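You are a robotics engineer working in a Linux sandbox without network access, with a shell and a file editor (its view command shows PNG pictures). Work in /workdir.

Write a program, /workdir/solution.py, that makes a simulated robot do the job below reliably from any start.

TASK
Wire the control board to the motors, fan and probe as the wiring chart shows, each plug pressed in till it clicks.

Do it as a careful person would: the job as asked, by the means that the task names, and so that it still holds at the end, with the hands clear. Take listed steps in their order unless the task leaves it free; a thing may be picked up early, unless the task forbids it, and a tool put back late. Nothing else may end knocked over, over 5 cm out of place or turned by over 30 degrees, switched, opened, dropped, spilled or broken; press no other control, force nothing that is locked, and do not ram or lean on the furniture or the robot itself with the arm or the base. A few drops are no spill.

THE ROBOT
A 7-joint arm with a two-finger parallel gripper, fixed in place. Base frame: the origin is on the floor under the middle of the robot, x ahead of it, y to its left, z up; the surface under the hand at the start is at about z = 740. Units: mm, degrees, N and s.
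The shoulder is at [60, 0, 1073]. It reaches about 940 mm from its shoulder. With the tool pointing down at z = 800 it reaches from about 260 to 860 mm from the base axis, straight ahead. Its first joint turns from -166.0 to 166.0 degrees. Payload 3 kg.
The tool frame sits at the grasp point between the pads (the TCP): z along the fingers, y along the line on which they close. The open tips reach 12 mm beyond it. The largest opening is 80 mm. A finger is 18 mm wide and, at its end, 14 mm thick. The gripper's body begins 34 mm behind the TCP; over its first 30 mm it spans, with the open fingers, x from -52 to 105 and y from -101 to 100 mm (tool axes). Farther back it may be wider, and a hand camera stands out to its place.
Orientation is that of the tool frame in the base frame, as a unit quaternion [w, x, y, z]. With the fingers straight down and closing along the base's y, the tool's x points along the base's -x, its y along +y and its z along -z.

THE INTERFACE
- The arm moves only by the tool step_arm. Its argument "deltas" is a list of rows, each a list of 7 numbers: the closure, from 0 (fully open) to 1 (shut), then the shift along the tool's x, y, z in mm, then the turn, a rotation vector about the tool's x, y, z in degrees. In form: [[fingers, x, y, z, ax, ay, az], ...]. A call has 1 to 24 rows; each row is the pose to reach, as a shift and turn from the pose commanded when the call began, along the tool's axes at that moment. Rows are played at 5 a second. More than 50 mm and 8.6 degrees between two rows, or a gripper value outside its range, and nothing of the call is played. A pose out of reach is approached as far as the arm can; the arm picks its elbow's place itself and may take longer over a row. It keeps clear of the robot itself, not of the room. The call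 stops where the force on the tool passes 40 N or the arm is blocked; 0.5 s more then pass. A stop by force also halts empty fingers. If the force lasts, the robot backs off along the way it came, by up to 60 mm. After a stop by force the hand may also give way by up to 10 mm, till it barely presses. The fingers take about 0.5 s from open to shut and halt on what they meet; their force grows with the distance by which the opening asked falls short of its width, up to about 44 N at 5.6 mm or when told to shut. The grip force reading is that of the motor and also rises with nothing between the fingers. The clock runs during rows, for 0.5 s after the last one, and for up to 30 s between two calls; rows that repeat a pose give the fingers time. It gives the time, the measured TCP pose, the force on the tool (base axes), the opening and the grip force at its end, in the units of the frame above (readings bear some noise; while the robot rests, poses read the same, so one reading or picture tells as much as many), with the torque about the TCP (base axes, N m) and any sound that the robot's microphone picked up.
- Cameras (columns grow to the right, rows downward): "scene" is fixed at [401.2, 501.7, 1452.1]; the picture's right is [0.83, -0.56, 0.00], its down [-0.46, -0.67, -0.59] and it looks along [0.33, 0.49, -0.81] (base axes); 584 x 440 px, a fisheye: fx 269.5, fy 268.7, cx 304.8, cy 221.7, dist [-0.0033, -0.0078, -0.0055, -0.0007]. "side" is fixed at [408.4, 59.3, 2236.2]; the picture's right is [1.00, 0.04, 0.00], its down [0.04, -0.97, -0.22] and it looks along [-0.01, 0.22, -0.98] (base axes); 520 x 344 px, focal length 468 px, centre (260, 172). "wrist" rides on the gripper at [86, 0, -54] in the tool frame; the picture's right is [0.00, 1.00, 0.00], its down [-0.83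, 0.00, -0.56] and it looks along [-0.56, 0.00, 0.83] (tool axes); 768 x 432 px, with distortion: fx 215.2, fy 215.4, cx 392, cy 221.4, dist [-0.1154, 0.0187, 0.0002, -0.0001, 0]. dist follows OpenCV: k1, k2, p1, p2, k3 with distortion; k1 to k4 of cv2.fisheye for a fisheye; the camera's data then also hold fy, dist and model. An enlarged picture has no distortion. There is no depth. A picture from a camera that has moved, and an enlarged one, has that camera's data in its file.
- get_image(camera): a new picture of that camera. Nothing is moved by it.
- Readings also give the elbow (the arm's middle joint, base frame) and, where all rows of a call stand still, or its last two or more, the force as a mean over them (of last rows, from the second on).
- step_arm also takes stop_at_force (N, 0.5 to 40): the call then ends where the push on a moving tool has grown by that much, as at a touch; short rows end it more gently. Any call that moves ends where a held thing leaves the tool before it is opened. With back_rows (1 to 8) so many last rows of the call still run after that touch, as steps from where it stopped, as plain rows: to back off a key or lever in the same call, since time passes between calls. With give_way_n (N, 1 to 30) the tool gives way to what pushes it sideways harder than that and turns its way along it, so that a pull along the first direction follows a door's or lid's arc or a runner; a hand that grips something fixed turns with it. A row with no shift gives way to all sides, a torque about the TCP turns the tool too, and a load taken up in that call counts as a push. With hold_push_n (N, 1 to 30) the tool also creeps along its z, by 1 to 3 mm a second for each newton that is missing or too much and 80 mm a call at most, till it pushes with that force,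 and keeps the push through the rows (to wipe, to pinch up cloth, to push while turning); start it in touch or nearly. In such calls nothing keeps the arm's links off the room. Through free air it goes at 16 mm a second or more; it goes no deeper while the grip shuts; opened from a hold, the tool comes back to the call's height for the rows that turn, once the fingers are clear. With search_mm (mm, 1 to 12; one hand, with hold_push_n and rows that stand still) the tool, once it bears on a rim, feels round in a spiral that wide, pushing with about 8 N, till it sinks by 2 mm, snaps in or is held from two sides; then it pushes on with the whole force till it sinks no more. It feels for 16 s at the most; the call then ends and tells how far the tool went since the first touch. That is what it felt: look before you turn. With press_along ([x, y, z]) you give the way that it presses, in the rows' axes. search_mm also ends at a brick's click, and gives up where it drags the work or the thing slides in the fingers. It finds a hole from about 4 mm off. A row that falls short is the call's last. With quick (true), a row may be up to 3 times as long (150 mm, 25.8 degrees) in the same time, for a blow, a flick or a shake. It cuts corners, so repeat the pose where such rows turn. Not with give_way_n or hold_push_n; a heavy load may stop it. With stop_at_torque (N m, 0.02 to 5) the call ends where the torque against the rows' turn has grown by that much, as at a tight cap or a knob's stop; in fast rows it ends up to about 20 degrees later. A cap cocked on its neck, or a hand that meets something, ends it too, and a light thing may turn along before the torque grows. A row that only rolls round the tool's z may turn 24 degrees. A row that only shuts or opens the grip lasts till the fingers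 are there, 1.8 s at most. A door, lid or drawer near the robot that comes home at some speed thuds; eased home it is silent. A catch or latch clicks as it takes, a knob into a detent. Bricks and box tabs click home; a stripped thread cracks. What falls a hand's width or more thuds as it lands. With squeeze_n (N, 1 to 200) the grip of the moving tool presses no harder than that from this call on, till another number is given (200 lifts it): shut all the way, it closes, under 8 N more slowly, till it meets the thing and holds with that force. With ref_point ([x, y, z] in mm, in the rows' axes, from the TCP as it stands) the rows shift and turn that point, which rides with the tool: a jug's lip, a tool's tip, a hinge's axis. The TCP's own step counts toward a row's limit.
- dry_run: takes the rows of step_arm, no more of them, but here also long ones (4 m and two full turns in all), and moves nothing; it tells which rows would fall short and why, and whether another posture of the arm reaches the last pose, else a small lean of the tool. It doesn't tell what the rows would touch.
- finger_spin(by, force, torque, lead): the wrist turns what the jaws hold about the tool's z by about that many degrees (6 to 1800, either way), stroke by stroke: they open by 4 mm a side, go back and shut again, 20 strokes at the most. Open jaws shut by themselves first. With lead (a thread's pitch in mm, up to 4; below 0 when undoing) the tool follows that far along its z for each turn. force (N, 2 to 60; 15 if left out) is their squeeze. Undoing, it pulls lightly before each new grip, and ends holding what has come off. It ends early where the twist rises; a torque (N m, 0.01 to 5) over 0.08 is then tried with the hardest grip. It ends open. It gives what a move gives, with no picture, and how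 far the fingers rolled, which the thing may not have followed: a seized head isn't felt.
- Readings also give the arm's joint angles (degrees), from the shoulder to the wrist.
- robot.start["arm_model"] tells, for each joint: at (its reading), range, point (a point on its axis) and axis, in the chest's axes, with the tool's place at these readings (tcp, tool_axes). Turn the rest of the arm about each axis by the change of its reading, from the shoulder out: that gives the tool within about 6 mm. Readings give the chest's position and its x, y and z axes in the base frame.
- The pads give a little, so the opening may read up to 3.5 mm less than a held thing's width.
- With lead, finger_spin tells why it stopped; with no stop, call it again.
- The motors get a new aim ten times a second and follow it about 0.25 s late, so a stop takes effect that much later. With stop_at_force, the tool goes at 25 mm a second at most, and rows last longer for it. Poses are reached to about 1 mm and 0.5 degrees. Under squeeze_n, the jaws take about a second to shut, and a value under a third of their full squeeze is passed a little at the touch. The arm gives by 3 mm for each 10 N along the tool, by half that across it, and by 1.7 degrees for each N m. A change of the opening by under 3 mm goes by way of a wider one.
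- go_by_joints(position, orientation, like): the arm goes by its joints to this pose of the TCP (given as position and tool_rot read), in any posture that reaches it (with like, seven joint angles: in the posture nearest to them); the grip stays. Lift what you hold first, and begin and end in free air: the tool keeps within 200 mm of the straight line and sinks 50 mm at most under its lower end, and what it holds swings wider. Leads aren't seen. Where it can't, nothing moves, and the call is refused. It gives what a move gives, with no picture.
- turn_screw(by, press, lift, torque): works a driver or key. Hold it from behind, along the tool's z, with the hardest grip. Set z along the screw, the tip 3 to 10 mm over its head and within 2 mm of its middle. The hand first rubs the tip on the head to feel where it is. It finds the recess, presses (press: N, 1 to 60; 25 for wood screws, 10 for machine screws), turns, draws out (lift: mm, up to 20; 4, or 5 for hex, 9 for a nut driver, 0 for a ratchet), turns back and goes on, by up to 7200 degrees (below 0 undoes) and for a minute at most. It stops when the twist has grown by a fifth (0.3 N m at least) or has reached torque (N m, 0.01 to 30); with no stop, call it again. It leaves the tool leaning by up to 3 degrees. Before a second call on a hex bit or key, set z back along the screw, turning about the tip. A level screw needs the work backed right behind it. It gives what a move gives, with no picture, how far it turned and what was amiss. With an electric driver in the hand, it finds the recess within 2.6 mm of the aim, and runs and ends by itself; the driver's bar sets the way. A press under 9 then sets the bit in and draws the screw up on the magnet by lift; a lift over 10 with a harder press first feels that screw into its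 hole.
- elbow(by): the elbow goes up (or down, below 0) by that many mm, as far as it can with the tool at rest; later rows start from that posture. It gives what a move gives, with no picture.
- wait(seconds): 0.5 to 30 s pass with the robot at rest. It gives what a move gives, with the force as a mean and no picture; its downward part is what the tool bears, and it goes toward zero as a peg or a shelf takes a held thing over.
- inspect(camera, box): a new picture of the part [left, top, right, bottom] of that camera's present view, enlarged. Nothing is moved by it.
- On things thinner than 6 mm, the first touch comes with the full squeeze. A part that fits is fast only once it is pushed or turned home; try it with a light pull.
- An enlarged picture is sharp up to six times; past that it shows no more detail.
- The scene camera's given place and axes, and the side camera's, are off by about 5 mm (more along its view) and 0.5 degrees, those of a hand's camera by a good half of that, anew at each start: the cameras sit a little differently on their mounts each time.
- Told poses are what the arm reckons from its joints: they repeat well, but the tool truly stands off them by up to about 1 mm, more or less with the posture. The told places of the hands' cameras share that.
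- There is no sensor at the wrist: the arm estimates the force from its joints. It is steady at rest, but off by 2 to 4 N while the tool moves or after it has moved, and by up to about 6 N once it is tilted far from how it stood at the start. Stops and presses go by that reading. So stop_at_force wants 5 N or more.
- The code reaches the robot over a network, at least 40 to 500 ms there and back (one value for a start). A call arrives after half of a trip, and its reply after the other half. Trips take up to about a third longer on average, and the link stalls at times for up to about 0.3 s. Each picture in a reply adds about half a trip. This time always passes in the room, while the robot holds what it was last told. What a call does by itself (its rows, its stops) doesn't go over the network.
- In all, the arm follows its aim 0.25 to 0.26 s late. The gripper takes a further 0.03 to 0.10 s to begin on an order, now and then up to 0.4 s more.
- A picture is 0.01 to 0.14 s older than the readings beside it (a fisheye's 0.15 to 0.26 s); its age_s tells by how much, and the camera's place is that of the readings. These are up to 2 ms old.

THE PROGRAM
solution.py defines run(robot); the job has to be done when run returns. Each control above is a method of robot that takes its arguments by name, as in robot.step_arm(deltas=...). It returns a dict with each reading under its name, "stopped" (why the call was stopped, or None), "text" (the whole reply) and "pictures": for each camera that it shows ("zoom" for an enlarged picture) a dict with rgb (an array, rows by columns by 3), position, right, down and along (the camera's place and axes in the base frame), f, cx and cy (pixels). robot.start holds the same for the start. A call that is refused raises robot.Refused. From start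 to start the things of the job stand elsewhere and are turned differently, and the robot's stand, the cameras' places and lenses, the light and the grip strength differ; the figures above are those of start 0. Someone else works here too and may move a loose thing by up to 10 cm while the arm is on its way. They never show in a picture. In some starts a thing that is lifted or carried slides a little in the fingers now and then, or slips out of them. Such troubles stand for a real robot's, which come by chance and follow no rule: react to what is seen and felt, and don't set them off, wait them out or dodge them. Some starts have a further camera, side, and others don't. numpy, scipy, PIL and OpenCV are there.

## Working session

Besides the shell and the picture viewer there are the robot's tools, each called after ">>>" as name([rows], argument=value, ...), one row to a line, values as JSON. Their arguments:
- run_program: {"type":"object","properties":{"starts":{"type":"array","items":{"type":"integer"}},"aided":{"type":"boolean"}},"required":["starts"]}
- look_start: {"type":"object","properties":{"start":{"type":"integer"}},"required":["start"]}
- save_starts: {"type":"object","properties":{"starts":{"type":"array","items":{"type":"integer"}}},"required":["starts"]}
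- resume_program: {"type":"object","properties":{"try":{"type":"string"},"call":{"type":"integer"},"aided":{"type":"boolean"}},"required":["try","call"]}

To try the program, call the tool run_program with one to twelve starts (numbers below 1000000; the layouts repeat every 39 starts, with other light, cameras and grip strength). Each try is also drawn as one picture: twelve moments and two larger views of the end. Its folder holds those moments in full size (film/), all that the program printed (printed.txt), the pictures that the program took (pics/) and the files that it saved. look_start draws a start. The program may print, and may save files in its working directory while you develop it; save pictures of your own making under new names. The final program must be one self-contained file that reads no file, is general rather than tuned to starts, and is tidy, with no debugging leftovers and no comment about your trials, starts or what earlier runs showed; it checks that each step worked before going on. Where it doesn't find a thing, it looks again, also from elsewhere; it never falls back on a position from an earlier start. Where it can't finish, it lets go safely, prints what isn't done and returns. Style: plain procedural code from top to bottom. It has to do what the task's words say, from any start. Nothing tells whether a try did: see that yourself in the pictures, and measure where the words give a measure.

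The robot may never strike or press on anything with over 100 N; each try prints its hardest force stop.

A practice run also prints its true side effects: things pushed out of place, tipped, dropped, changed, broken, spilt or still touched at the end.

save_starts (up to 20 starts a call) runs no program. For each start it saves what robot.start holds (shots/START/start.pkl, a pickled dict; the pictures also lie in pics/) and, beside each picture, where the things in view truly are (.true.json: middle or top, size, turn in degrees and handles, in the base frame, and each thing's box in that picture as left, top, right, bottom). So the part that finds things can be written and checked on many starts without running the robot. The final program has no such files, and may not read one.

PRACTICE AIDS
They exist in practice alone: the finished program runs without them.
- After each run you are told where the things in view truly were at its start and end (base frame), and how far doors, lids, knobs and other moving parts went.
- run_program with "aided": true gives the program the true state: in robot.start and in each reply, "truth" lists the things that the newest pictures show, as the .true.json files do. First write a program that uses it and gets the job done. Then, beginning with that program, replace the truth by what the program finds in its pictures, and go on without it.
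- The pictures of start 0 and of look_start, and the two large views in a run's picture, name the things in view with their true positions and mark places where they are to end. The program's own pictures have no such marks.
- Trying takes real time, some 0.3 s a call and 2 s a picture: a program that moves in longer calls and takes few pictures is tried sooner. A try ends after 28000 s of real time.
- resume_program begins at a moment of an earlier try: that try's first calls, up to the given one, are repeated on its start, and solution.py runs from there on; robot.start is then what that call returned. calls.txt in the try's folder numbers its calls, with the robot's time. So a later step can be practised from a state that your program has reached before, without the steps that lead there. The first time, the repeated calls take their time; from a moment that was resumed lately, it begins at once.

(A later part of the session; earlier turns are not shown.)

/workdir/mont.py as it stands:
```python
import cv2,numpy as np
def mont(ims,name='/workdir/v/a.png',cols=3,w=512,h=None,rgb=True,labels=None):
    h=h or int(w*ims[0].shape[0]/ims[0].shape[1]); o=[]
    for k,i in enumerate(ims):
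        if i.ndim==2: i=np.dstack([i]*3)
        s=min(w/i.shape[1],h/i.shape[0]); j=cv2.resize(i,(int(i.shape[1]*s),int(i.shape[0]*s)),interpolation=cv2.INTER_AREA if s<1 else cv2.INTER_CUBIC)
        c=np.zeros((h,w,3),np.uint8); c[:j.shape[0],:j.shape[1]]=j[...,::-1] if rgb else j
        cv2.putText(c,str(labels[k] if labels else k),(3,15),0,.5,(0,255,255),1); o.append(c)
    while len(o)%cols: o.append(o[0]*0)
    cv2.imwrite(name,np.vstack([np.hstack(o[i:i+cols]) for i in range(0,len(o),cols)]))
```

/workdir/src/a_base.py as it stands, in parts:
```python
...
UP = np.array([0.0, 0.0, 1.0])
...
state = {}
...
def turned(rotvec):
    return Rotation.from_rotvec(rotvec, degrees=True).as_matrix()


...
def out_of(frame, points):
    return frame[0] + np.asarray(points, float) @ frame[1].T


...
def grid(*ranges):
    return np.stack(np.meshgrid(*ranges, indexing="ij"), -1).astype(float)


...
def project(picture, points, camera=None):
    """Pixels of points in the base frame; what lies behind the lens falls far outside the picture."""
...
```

View /workdir/v/a.png

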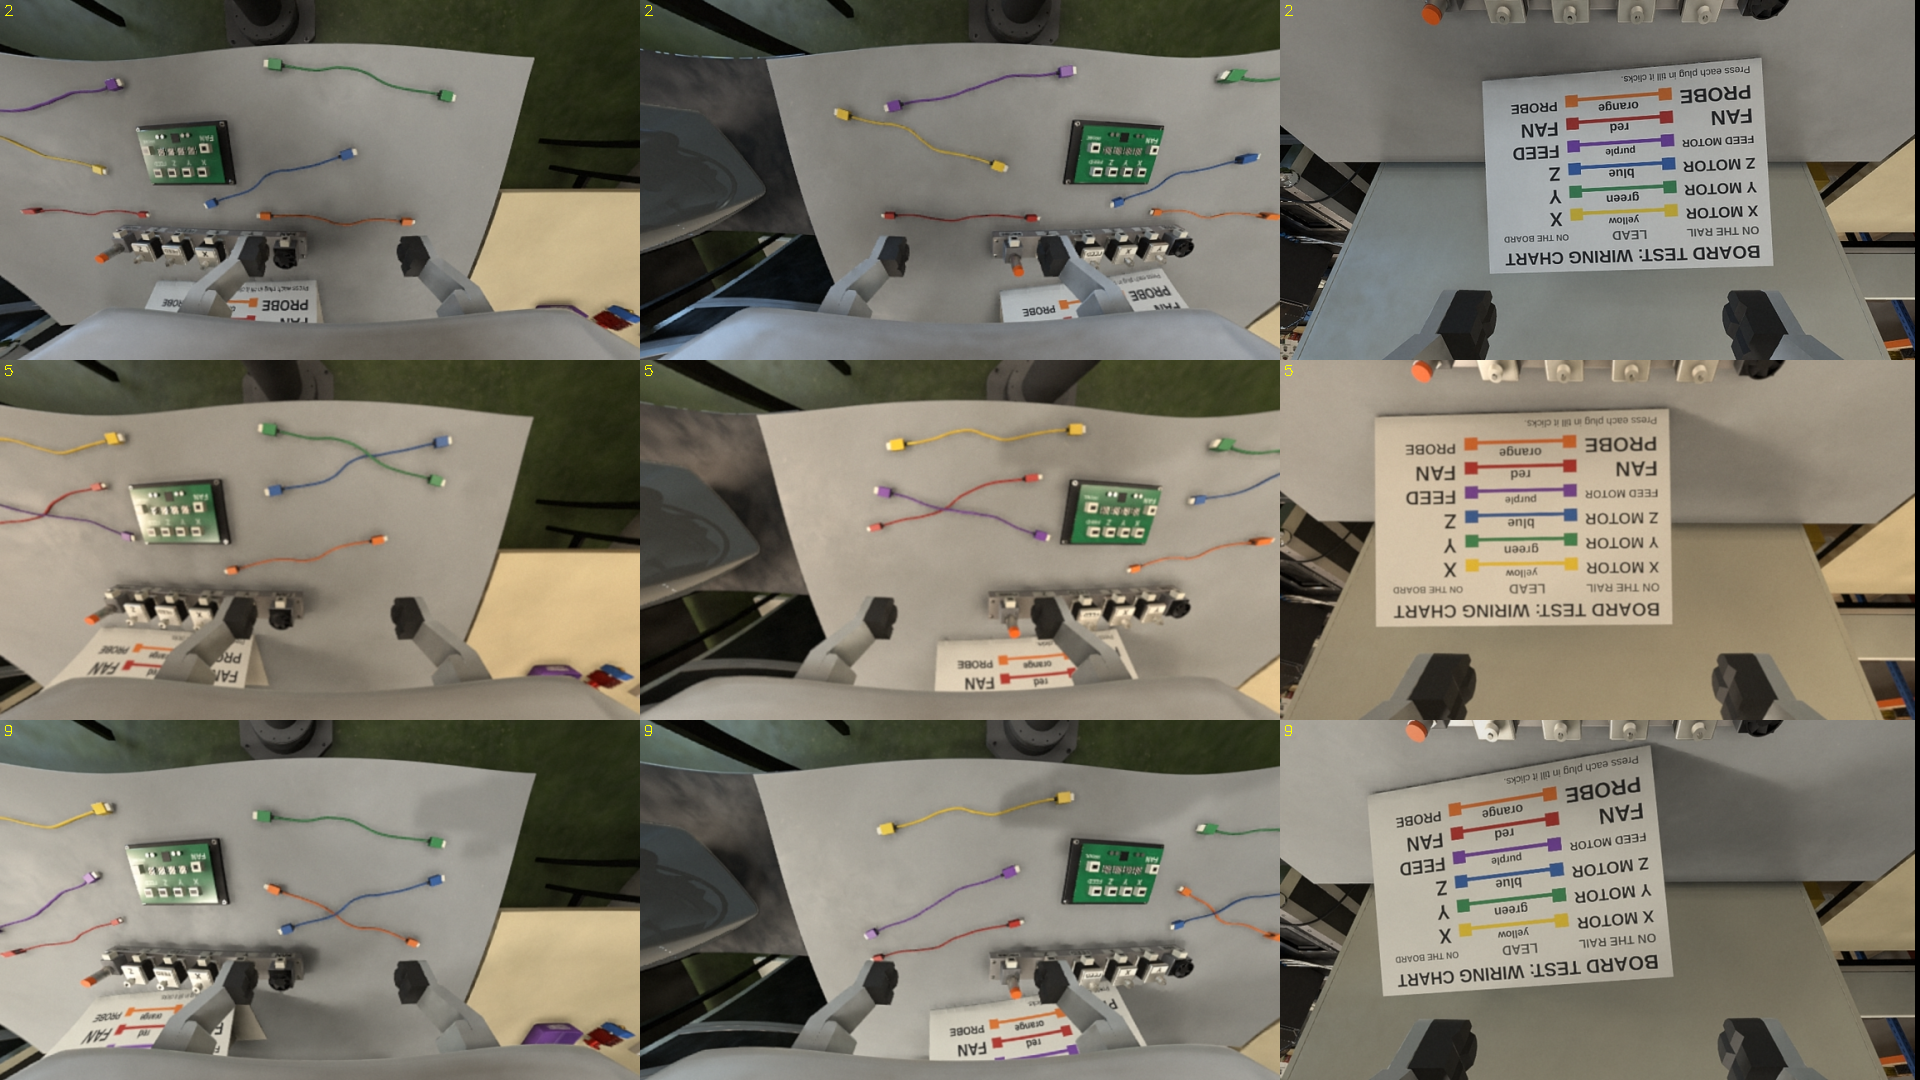

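View /workdir/runs/006_start0/film.png

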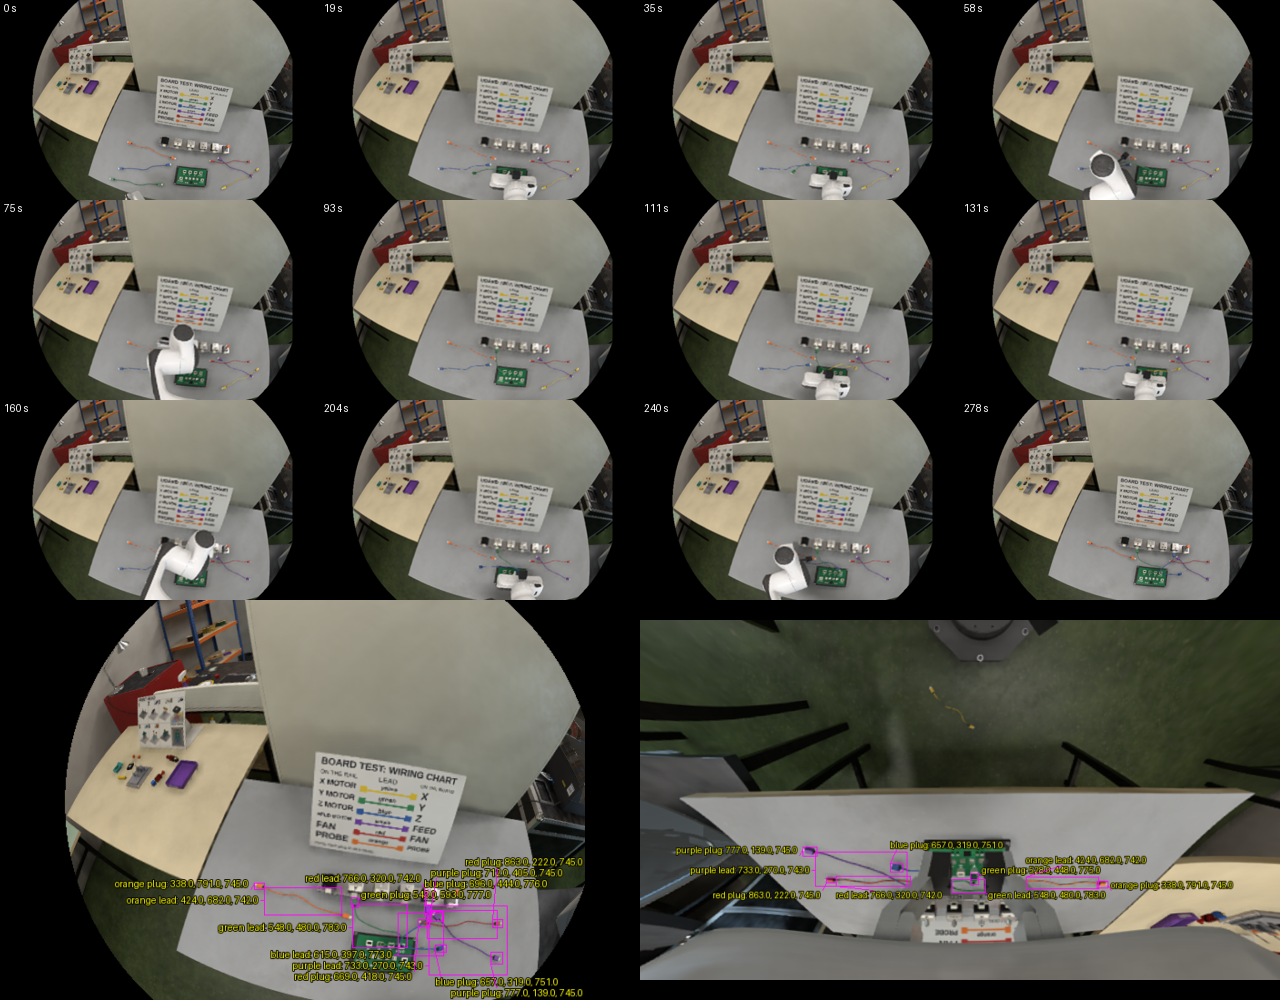

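```bash
cd /workdir && cat > t1.py <<'E'
import pickle
from mont import *
o=pickle.load(open('runs/006_start0/out.pkl','rb'))
a=[p for p in o if 'tool' not in p]; b=[p for p in o if 'tool' in p]
print(len(a),len(b))
mont([p['rgb'] for p in a],cols=4,w=480,labels=[p['tag'] for p in a])
mont([p['rgb'] for p in b],name='v/b.png',cols=4,w=480,labels=[p['tag'] for p in b])
E
python t1.py; cat runs/006_start0/printed.txt | cut -c1-150 | head -40
```

```text
18 24
[([130.0, 643.0, 745.0], 55.0, 90, [740.0, 750.0]), ([359.0, 486.0, 745.0], -125.0, 90, [740.0, 750.0])]
t=5.1 P=[350.9, 491.6, 899.7] F=[-3.3, 1.7, -0.1] M=[-0.09, -0.26, -0.13] w=24.7 g=0.0 q=[66.6, 27.7, 6.5, 110.7, -53.2, 72.8, -41.0] stop=None {}
t=8.7 P=[350.6, 491.4, 755.6] F=[-3.1, 1.9, 0.6] M=[-0.15, -0.19, -0.12] w=24.7 g=0.0 q=[67.0, 45.3, 4.9, 104.6, -58.0, 65.7, -31.4] stop=None {} [350
grip t=10.2 P=[350.5, 491.5, 755.7] F=[-2.9, 1.8, 0.5] M=[-0.15, -0.15, -0.13] w=13.9 g=44.1 q=[67.0, 45.3, 5.0, 104.6, -58.0, 65.7, -31.4] stop=None 
t=18.6 P=[519.9, 441.8, 840.6] F=[-0.6, -1.5, 0.0] M=[0.11, 0.12, 0.05] w=13.9 g=43.7 q=[61.1, 37.9, -25.5, 125.3, -34.7, -26.2, 38.5] stop=None {}
t=23.5 P=[519.7, 440.8, 793.5] F=[0.1, -1.1, -1.4] M=[0.15, 0.16, 0.07] w=13.9 g=44.2 q=[62.1, 45.7, -25.7, 122.7, -29.7, -30.7, 36.9] stop=None {} [5
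0 -0.6 t=24.6 P=[519.8, 440.9, 792.4] F=[0.6, -1.9, -0.7] M=[0.19, 0.2, 0.11] w=13.9 g=43.9 q=[62.1, 45.9, -25.7, 122.7, -29.6, -30.7, 36.9] stop=None
1 0.4 t=25.7 P=[519.5, 440.8, 791.4] F=[0.3, -1.9, -0.7] M=[0.16, 0.16, 0.15] w=13.9 g=43.8 q=[62.1, 46.1, -25.7, 122.6, -29.6, -30.8, 36.9] stop=None
2 1.7 t=26.8 P=[520.1, 441.5, 790.1] F=[2.2, 0.7, 3.2] M=[0.06, 0.15, 0.14] w=13.9 g=44.2 q=[62.0, 46.3, -25.6, 122.3, -29.5, -30.8, 36.8] stop=None {
3 1.8 t=27.8 P=[520.1, 441.5, 790.0] F=[1.8, 0.6, 4.1] M=[0.05, 0.14, 0.11] w=13.9 g=44.3 q=[62.0, 46.3, -25.6, 122.3, -29.5, -30.8, 36.8] stop=None {
4 2.2 t=28.9 P=[520.0, 441.5, 789.6] F=[0.7, 0.4, 6.3] M=[0.03, 0.11, 0.09] w=13.9 g=43.9 q=[62.0, 46.5, -25.6, 122.3, -29.3, -31.0, 36.8] stop=None {
5 3.4 t=30.0 P=[519.8, 441.6, 788.4] F=[0.6, 0.9, 7.7] M=[0.07, 0.1, 0.03] w=13.9 g=44.1 q=[62.1, 46.7, -25.6, 122.2, -29.1, -31.2, 36.7] stop=None {}
6 4.1 t=31.1 P=[519.8, 441.7, 787.7] F=[1.0, 1.1, 9.2] M=[-0.03, 0.11, 0.01] w=13.9 g=44.3 q=[62.2, 46.9, -25.6, 122.2, -29.0, -31.3, 36.7] stop=None 
7 4.5 t=32.2 P=[519.7, 441.6, 787.3] F=[1.8, 2.0, 10.2] M=[0.11, 0.0, 0.07] w=13.9 g=43.9 q=[62.3, 47.1, -25.7, 122.2, -28.7, -31.7, 36.5] stop=None {
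8 7.2 t=33.3 P=[519.8, 441.6, 784.6] F=[2.8, 2.8, 6.9] M=[0.12, 0.03, 0.08] w=13.9 g=44.0 q=[62.2, 47.4, -25.7, 122.0, -28.5, -31.7, 36.5] stop=None {
9 7.5 t=34.4 P=[519.8, 441.7, 784.3] F=[2.7, 2.2, 7.5] M=[0.19, 0.02, 0.09] w=13.9 g=43.7 q=[62.2, 47.5, -25.6, 121.9, -28.5, -31.8, 36.5] stop=None {
10 7.7 t=35.5 P=[519.8, 441.6, 784.1] F=[1.4, 0.8, 11.1] M=[0.24, 0.04, 0.09] w=13.9 g=43.7 q=[62.2, 47.7, -25.6, 121.9, -28.3, -32.0, 36.5] stop=None
11 7.7 t=36.6 P=[519.8, 441.6, 784.1] F=[1.0, 0.4, 13.5] M=[0.26, 0.02, 0.11] w=13.9 g=43.9 q=[62.3, 47.7, -25.7, 121.9, -28.2, -32.2, 36.4] stop=None
open t=39.3 P=[519.8, 441.6, 784.1] F=[-0.1, -1.1, -1.1] M=[0.09, 0.13, 0.04] w=18.0 g=0.1 q=[62.2, 47.6, -25.6, 122.0, -28.1, -32.1, 36.3] stop=None 
t=40.8 P=[504.0, 425.0, 797.7] F=[0.1, 0.1, -1.0] M=[0.11, 0.04, 0.05] w=18.0 g=0.0 q=[63.9, 43.7, -27.0, 127.6, -28.0, -32.8, 35.1] stop=None {}
[([366.0, 566.0, 749.0], 103.0, 63, [737.0, 761.0]), ([527.0, 449.0, 775.0], 135.0, 1, [761.0, 788.0])]
t=50.9 P=[371.4, 567.2, 899.3] F=[-0.5, 0.5, 0.3] M=[-0.03, -0.08, 0.03] w=25.0 g=0.2 q=[19.1, 40.3, 48.5, 102.8, -36.9, 54.3, -109.6] stop=None {}
t=54.2 P=[369.9, 567.6, 753.1] F=[0.3, -1.6, 0.6] M=[0.25, 0.12, -0.03] w=25.0 g=0.0 q=[26.7, 54.5, 37.5, 99.7, -46.8, 42.2, -104.2] stop=None {} [370
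grip t=55.7 P=[369.8, 567.8, 752.8] F=[0.2, -1.2, 0.5] M=[0.2, 0.1, 0.01] w=14.5 g=43.6 q=[26.7, 54.5, 37.4, 99.7, -46.8, 42.2, -104.2] stop=None {}
t=65.9 P=[523.4, 576.5, 840.0] F=[0.0, -1.1, 0.1] M=[0.23, 0.07, 0.06] w=14.5 g=44.4 q=[40.5, 51.3, 14.7, 76.5, -14.5, 54.0, 13.5] stop=None {}
t=71.0 P=[532.6, 586.7, 784.8] F=[-0.9, -1.2, -0.8] M=[0.18, -0.13, 0.02] w=14.5 g=44.4 q=[41.7, 60.1, 13.9, 68.8, -14.8, 53.1, 12.7] stop=None {} [53
0 -0.5 t=72.0 P=[533.8, 586.8, 784.1] F=[-0.6, -0.3, 1.4] M=[0.06, -0.14, 0.02] w=14.5 g=43.8 q=[41.7, 60.4, 13.8, 68.3, -14.8, 53.2, 12.6] stop=None 
1 1.6 t=73.1 P=[535.2, 588.4, 784.2] F=[0.1, -1.2, 0.3] M=[0.14, -0.04, 0.07] w=14.5 g=44.1 q=[41.9, 60.9, 13.8, 67.4, -14.7, 53.7, 12.5] stop=None {}
2 3.0 t=74.2 P=[535.9, 589.6, 785.5] F=[-0.3, -2.6, 2.7] M=[0.24, -0.04, 0.02] w=14.3 g=44.2 q=[41.9, 61.0, 13.8, 67.0, -14.7, 53.8, 12.5] stop=None {
3 3.6 t=75.3 P=[536.4, 590.0, 785.6] F=[-2.4, -4.3, 3.4] M=[0.17, -0.1, 0.0] w=14.3 g=43.9 q=[42.0, 61.3, 13.8, 66.4, -14.7, 54.2, 12.4] stop=None {}
4 4.1 t=76.3 P=[536.7, 590.4, 785.6] F=[-4.4, -6.3, 4.7] M=[0.16, -0.14, 0.0] w=14.3 g=43.7 q=[42.1, 61.5, 13.8, 66.0, -14.7, 54.5, 12.4] stop=None {}
5 4.7 t=77.4 P=[537.2, 590.8, 785.4] F=[-8.1, -8.6, 5.1] M=[0.13, -0.16, 0.06] w=14.3 g=44.0 q=[42.1, 61.8, 13.8, 65.5, -14.7, 54.9, 12.2] stop=None {
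6 5.3 t=78.5 P=[537.6, 591.2, 785.3] F=[-11.4, -11.8, 6.6] M=[0.03, -0.17, 0.06] w=14.3 g=43.5 q=[42.2, 62.1, 13.8, 64.9, -14.6, 55.3, 12.2] stop=None
7 5.9 t=79.6 P=[537.9, 591.7, 785.4] F=[-13.6, -14.7, 8.0] M=[0.02, -0.17, 0.05] w=14.3 g=44.2 q=[42.3, 62.3, 13.7, 64.5, -14.6, 55.6, 12.1] stop=None
8 6.2 t=80.7 P=[538.1, 591.9, 785.3] F=[-15.7, -18.0, 9.5] M=[0.04, -0.16, 0.04] w=14.3 g=44.3 q=[42.3, 62.5, 13.7, 64.0, -14.6, 56.0, 12.1] stop=None
9 6.5 t=81.8 P=[538.3, 592.2, 785.2] F=[-17.6, -21.0, 10.5] M=[-0.01, -0.09, 0.05] w=14.3 g=43.7 q=[42.4, 62.8, 13.7, 63.6, -14.6, 56.3, 12.1] stop=No
10 7.4 t=82.9 P=[538.8, 592.9, 784.8] F=[-19.6, -21.6, 10.7] M=[0.11, -0.12, 0.16] w=14.3 g=44.2 q=[42.5, 63.0, 13.7, 63.1, -14.6, 56.5, 11.9] stop=No
11 7.9 t=84.0 P=[539.2, 593.2, 784.5] F=[-24.0, -27.2, 12.9] M=[0.15, -0.11, 0.11] w=14.3 g=43.8 q=[42.5, 63.3, 13.7, 62.6, -14.6, 56.7, 11.9] stop=No
open t=87.1 P=[539.1, 593.1, 784.5] F=[-0.4, -1.1, -0.5] M=[0.24, -0.07, -0.03] w=17.2 g=0.0 q=[42.6, 62.4, 13.4, 64.4, -15.1, 55.2, 12.2] stop=None {
t=88.6 P=[545.7, 599.0, 813.9] F=[0.0, -1.4, 0.0] M=[0.19, 0.07, 0.0] w=17.2 g=0.0 q=[42.6, 61.6, 13.9, 61.3, -14.2, 59.1, 11.8] stop=None {}
```

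View /workdir/v/a.png

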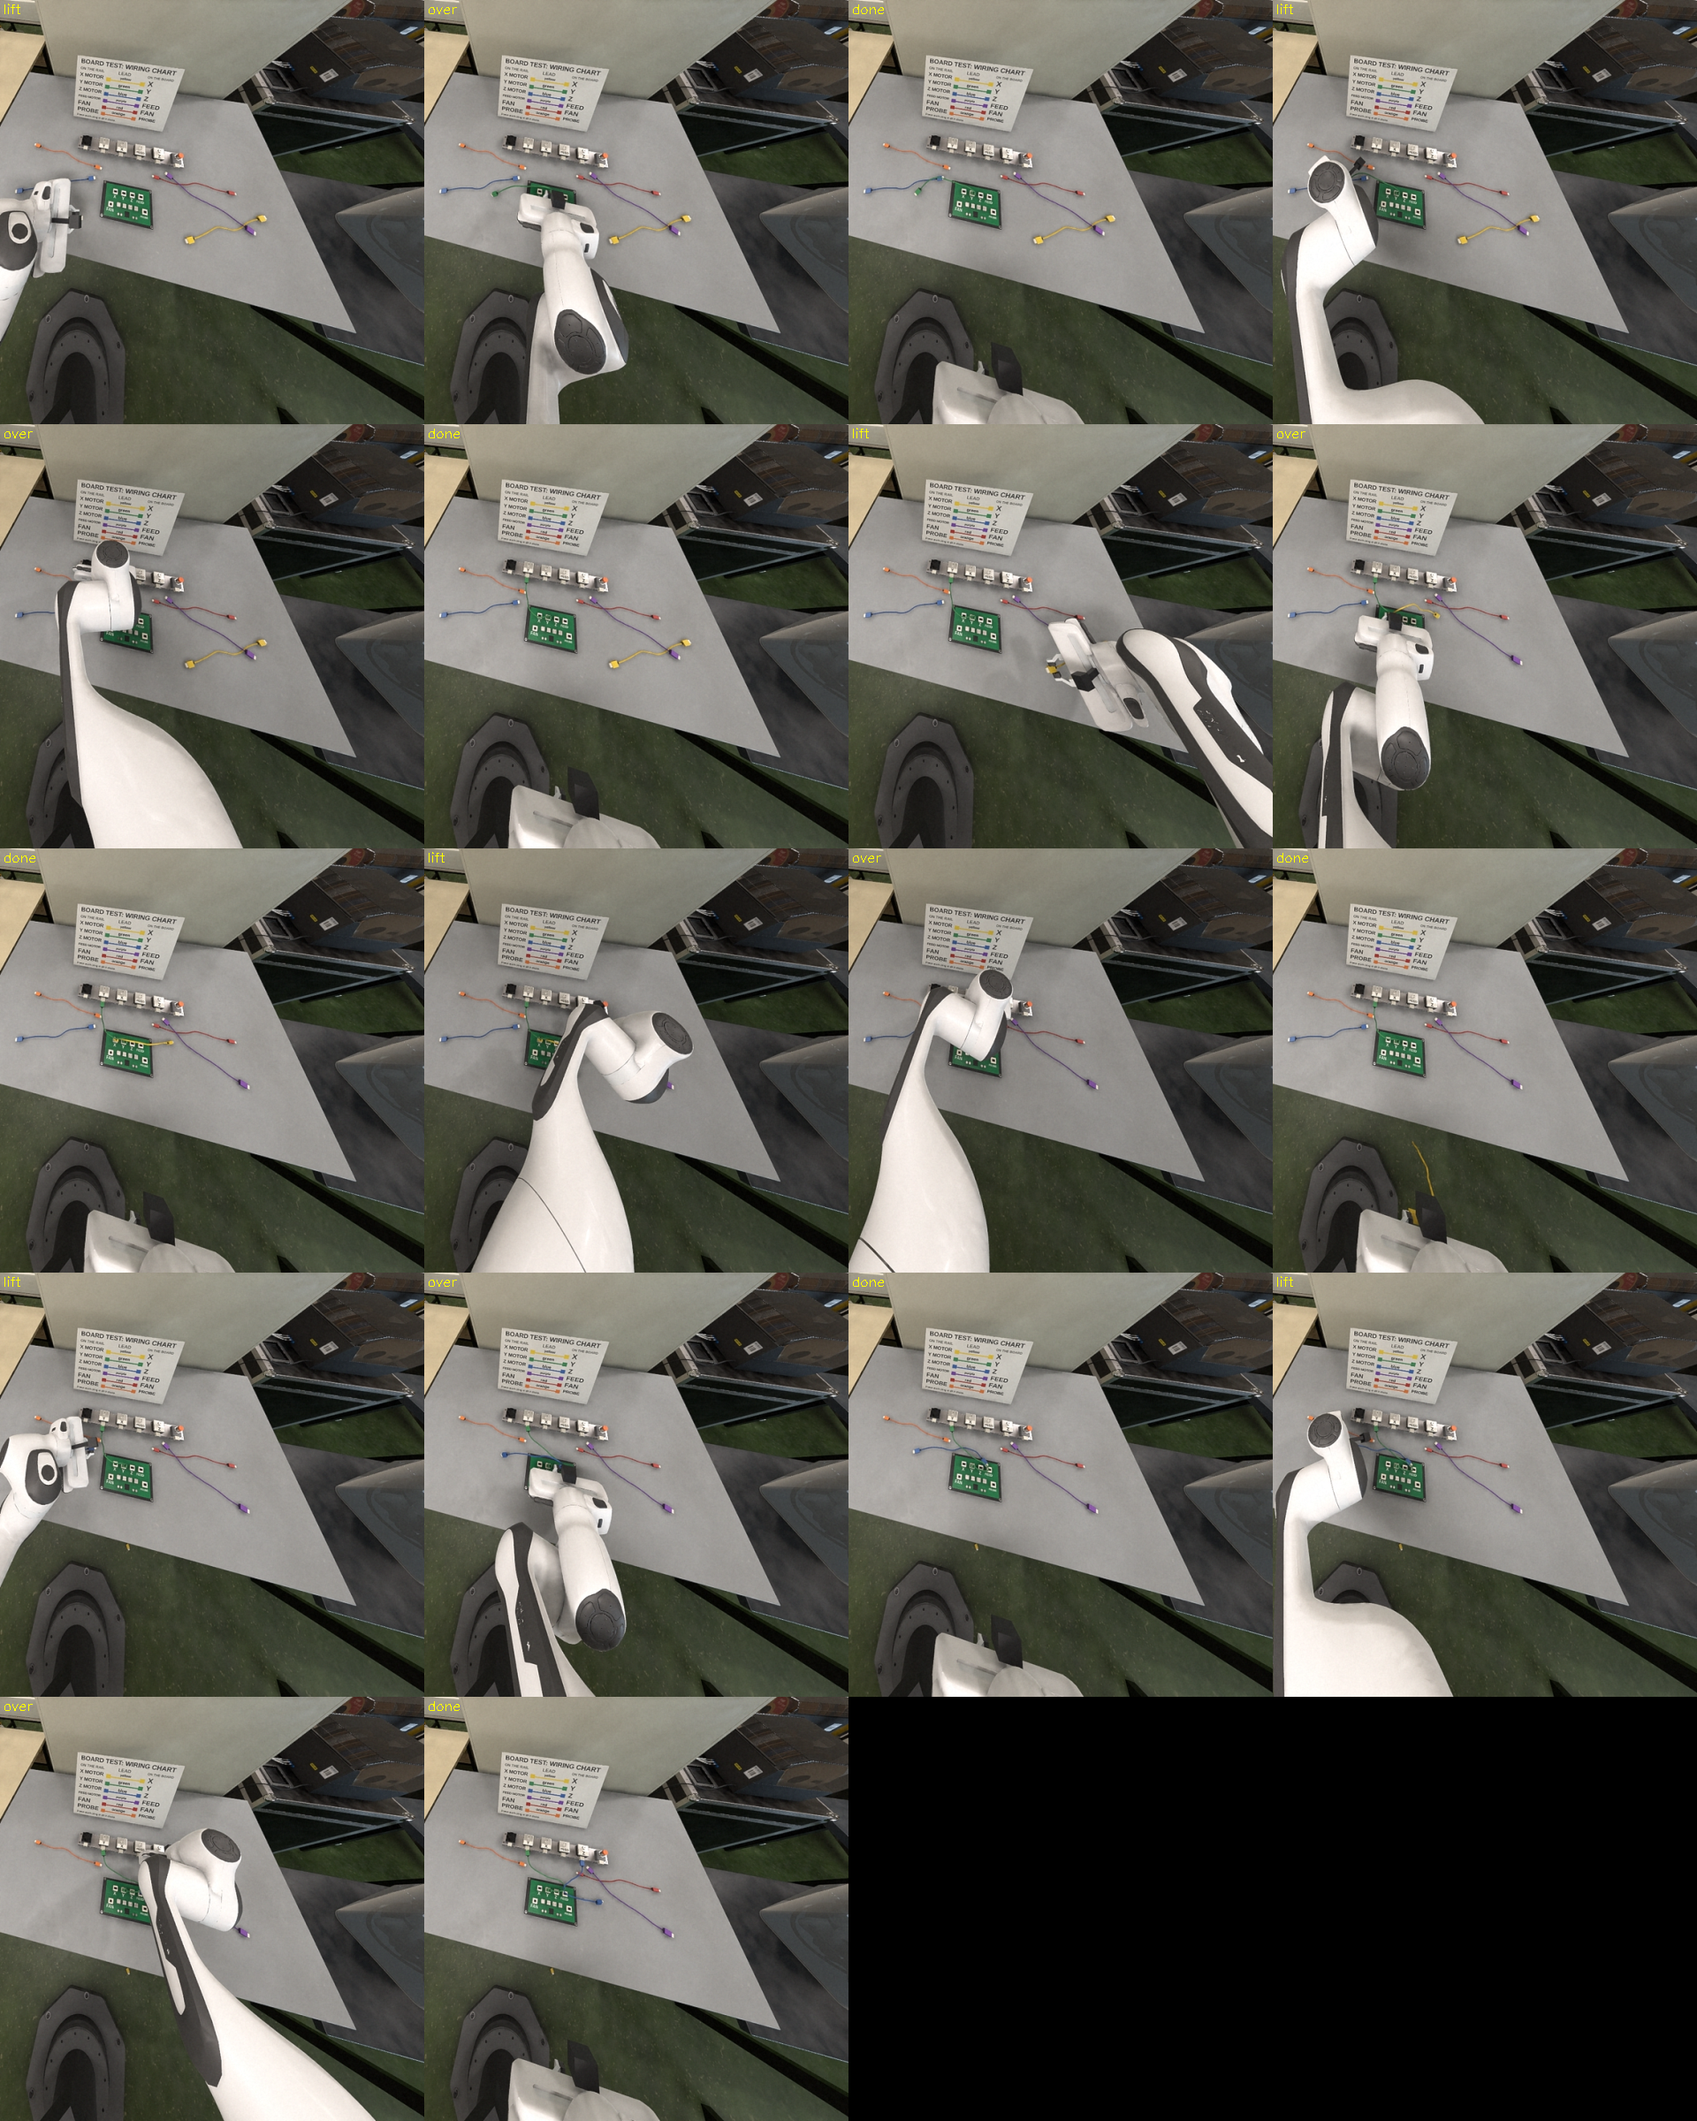

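View /workdir/v/b.png

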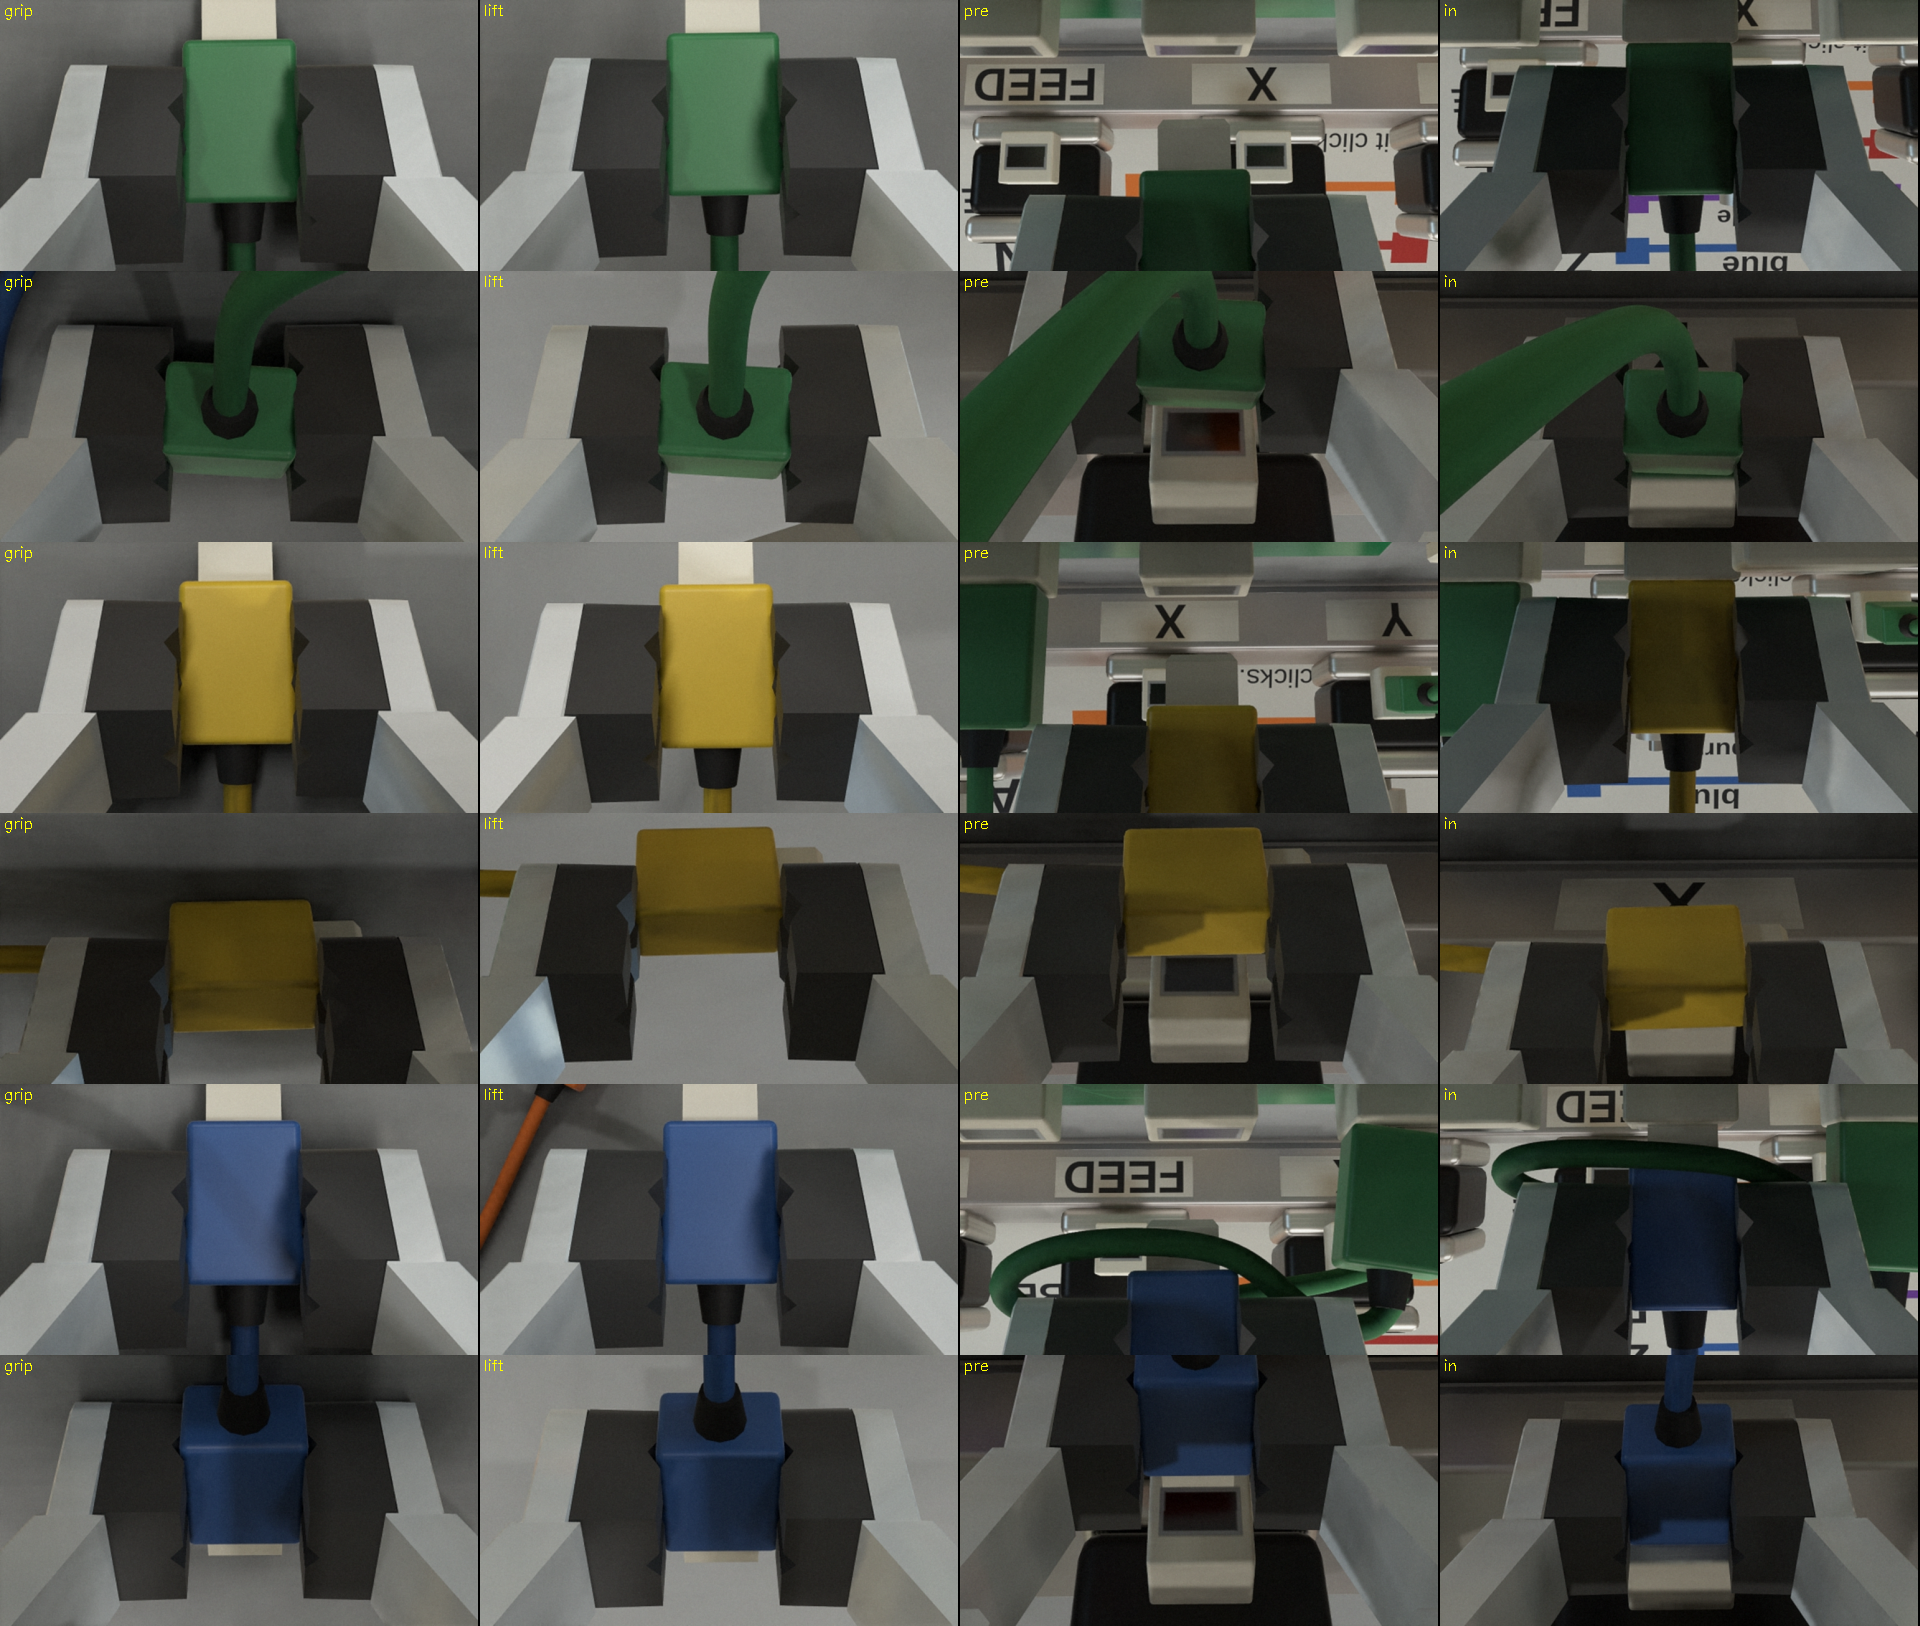

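```bash
cd /workdir && cat > t1.py <<'E'
import pickle
from mont import *
exec(open('src/a_base.py').read()); exec(open('src/b_survey.py').read())
o=pickle.load(open('runs/005_start0/out.pkl','rb'))
x=np.load('m1.npy'); state['mount_error']=x[:6]
B=(x[6:18].reshape(4,3).mean(0),turned(UP*x[42]))
print(B[0],[ (k,p['tag']) for k,p in enumerate(o)])
boxes=[(-80,80,-82,25,0,18),(-215,215,118,178,0,18)]+[(u-21,u+21,130,172,18,56) for u in (-108,-36,36,108)]+[(u-3,u+3,148,154,56,78) for u in (-108,-36,36,108)]+[(-200,-160,130,172,18,62),(171,189,142,160,18,95)]
ims=[];ks=[3,6,12,15,19,21,24,27]
for k in ks:
    p=dict(o[k],on_hand=True); im=p['rgb'].copy()
    for b in boxes:
        c=grid(b[:2],b[2:4],np.array(b[4:])-28).reshape(8,3); px=project(p,out_of(B,c)).astype(int)
        for i in range(8):
            for j in (1,2,4):
                if not i&j and px[[i,i|j]].min()>-5000: cv2.line(im,tuple(px[i]),tuple(px[i|j]),(255,0,255),1)
    ims.append(im)
mont(ims,cols=2,w=700,labels=ks)
E
python t1.py
```

```text
[537.91111812 438.11148934 768.23645595] [(0, 'hand'), (1, 'hand'), (2, 'hand'), (3, 'board'), (4, 'board'), (5, 'board'), (6, 'board'), (7, 'board'), (8, 'board'), (9, 'bs'), (10, 'bs'), (11, 'bs'), (12, 'rail'), (13, 'rail'), (14, 'rail'), (15, 'rail'), (16, 'rail'), (17, 'rail'), (18, 'rail'), (19, 'rail'), (20, 'rail'), (21, 'rail'), (22, 'rs'), (23, 'rs'), (24, 'rs'), (25, 'rs'), (26, 'rs'), (27, 'rs')]
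```

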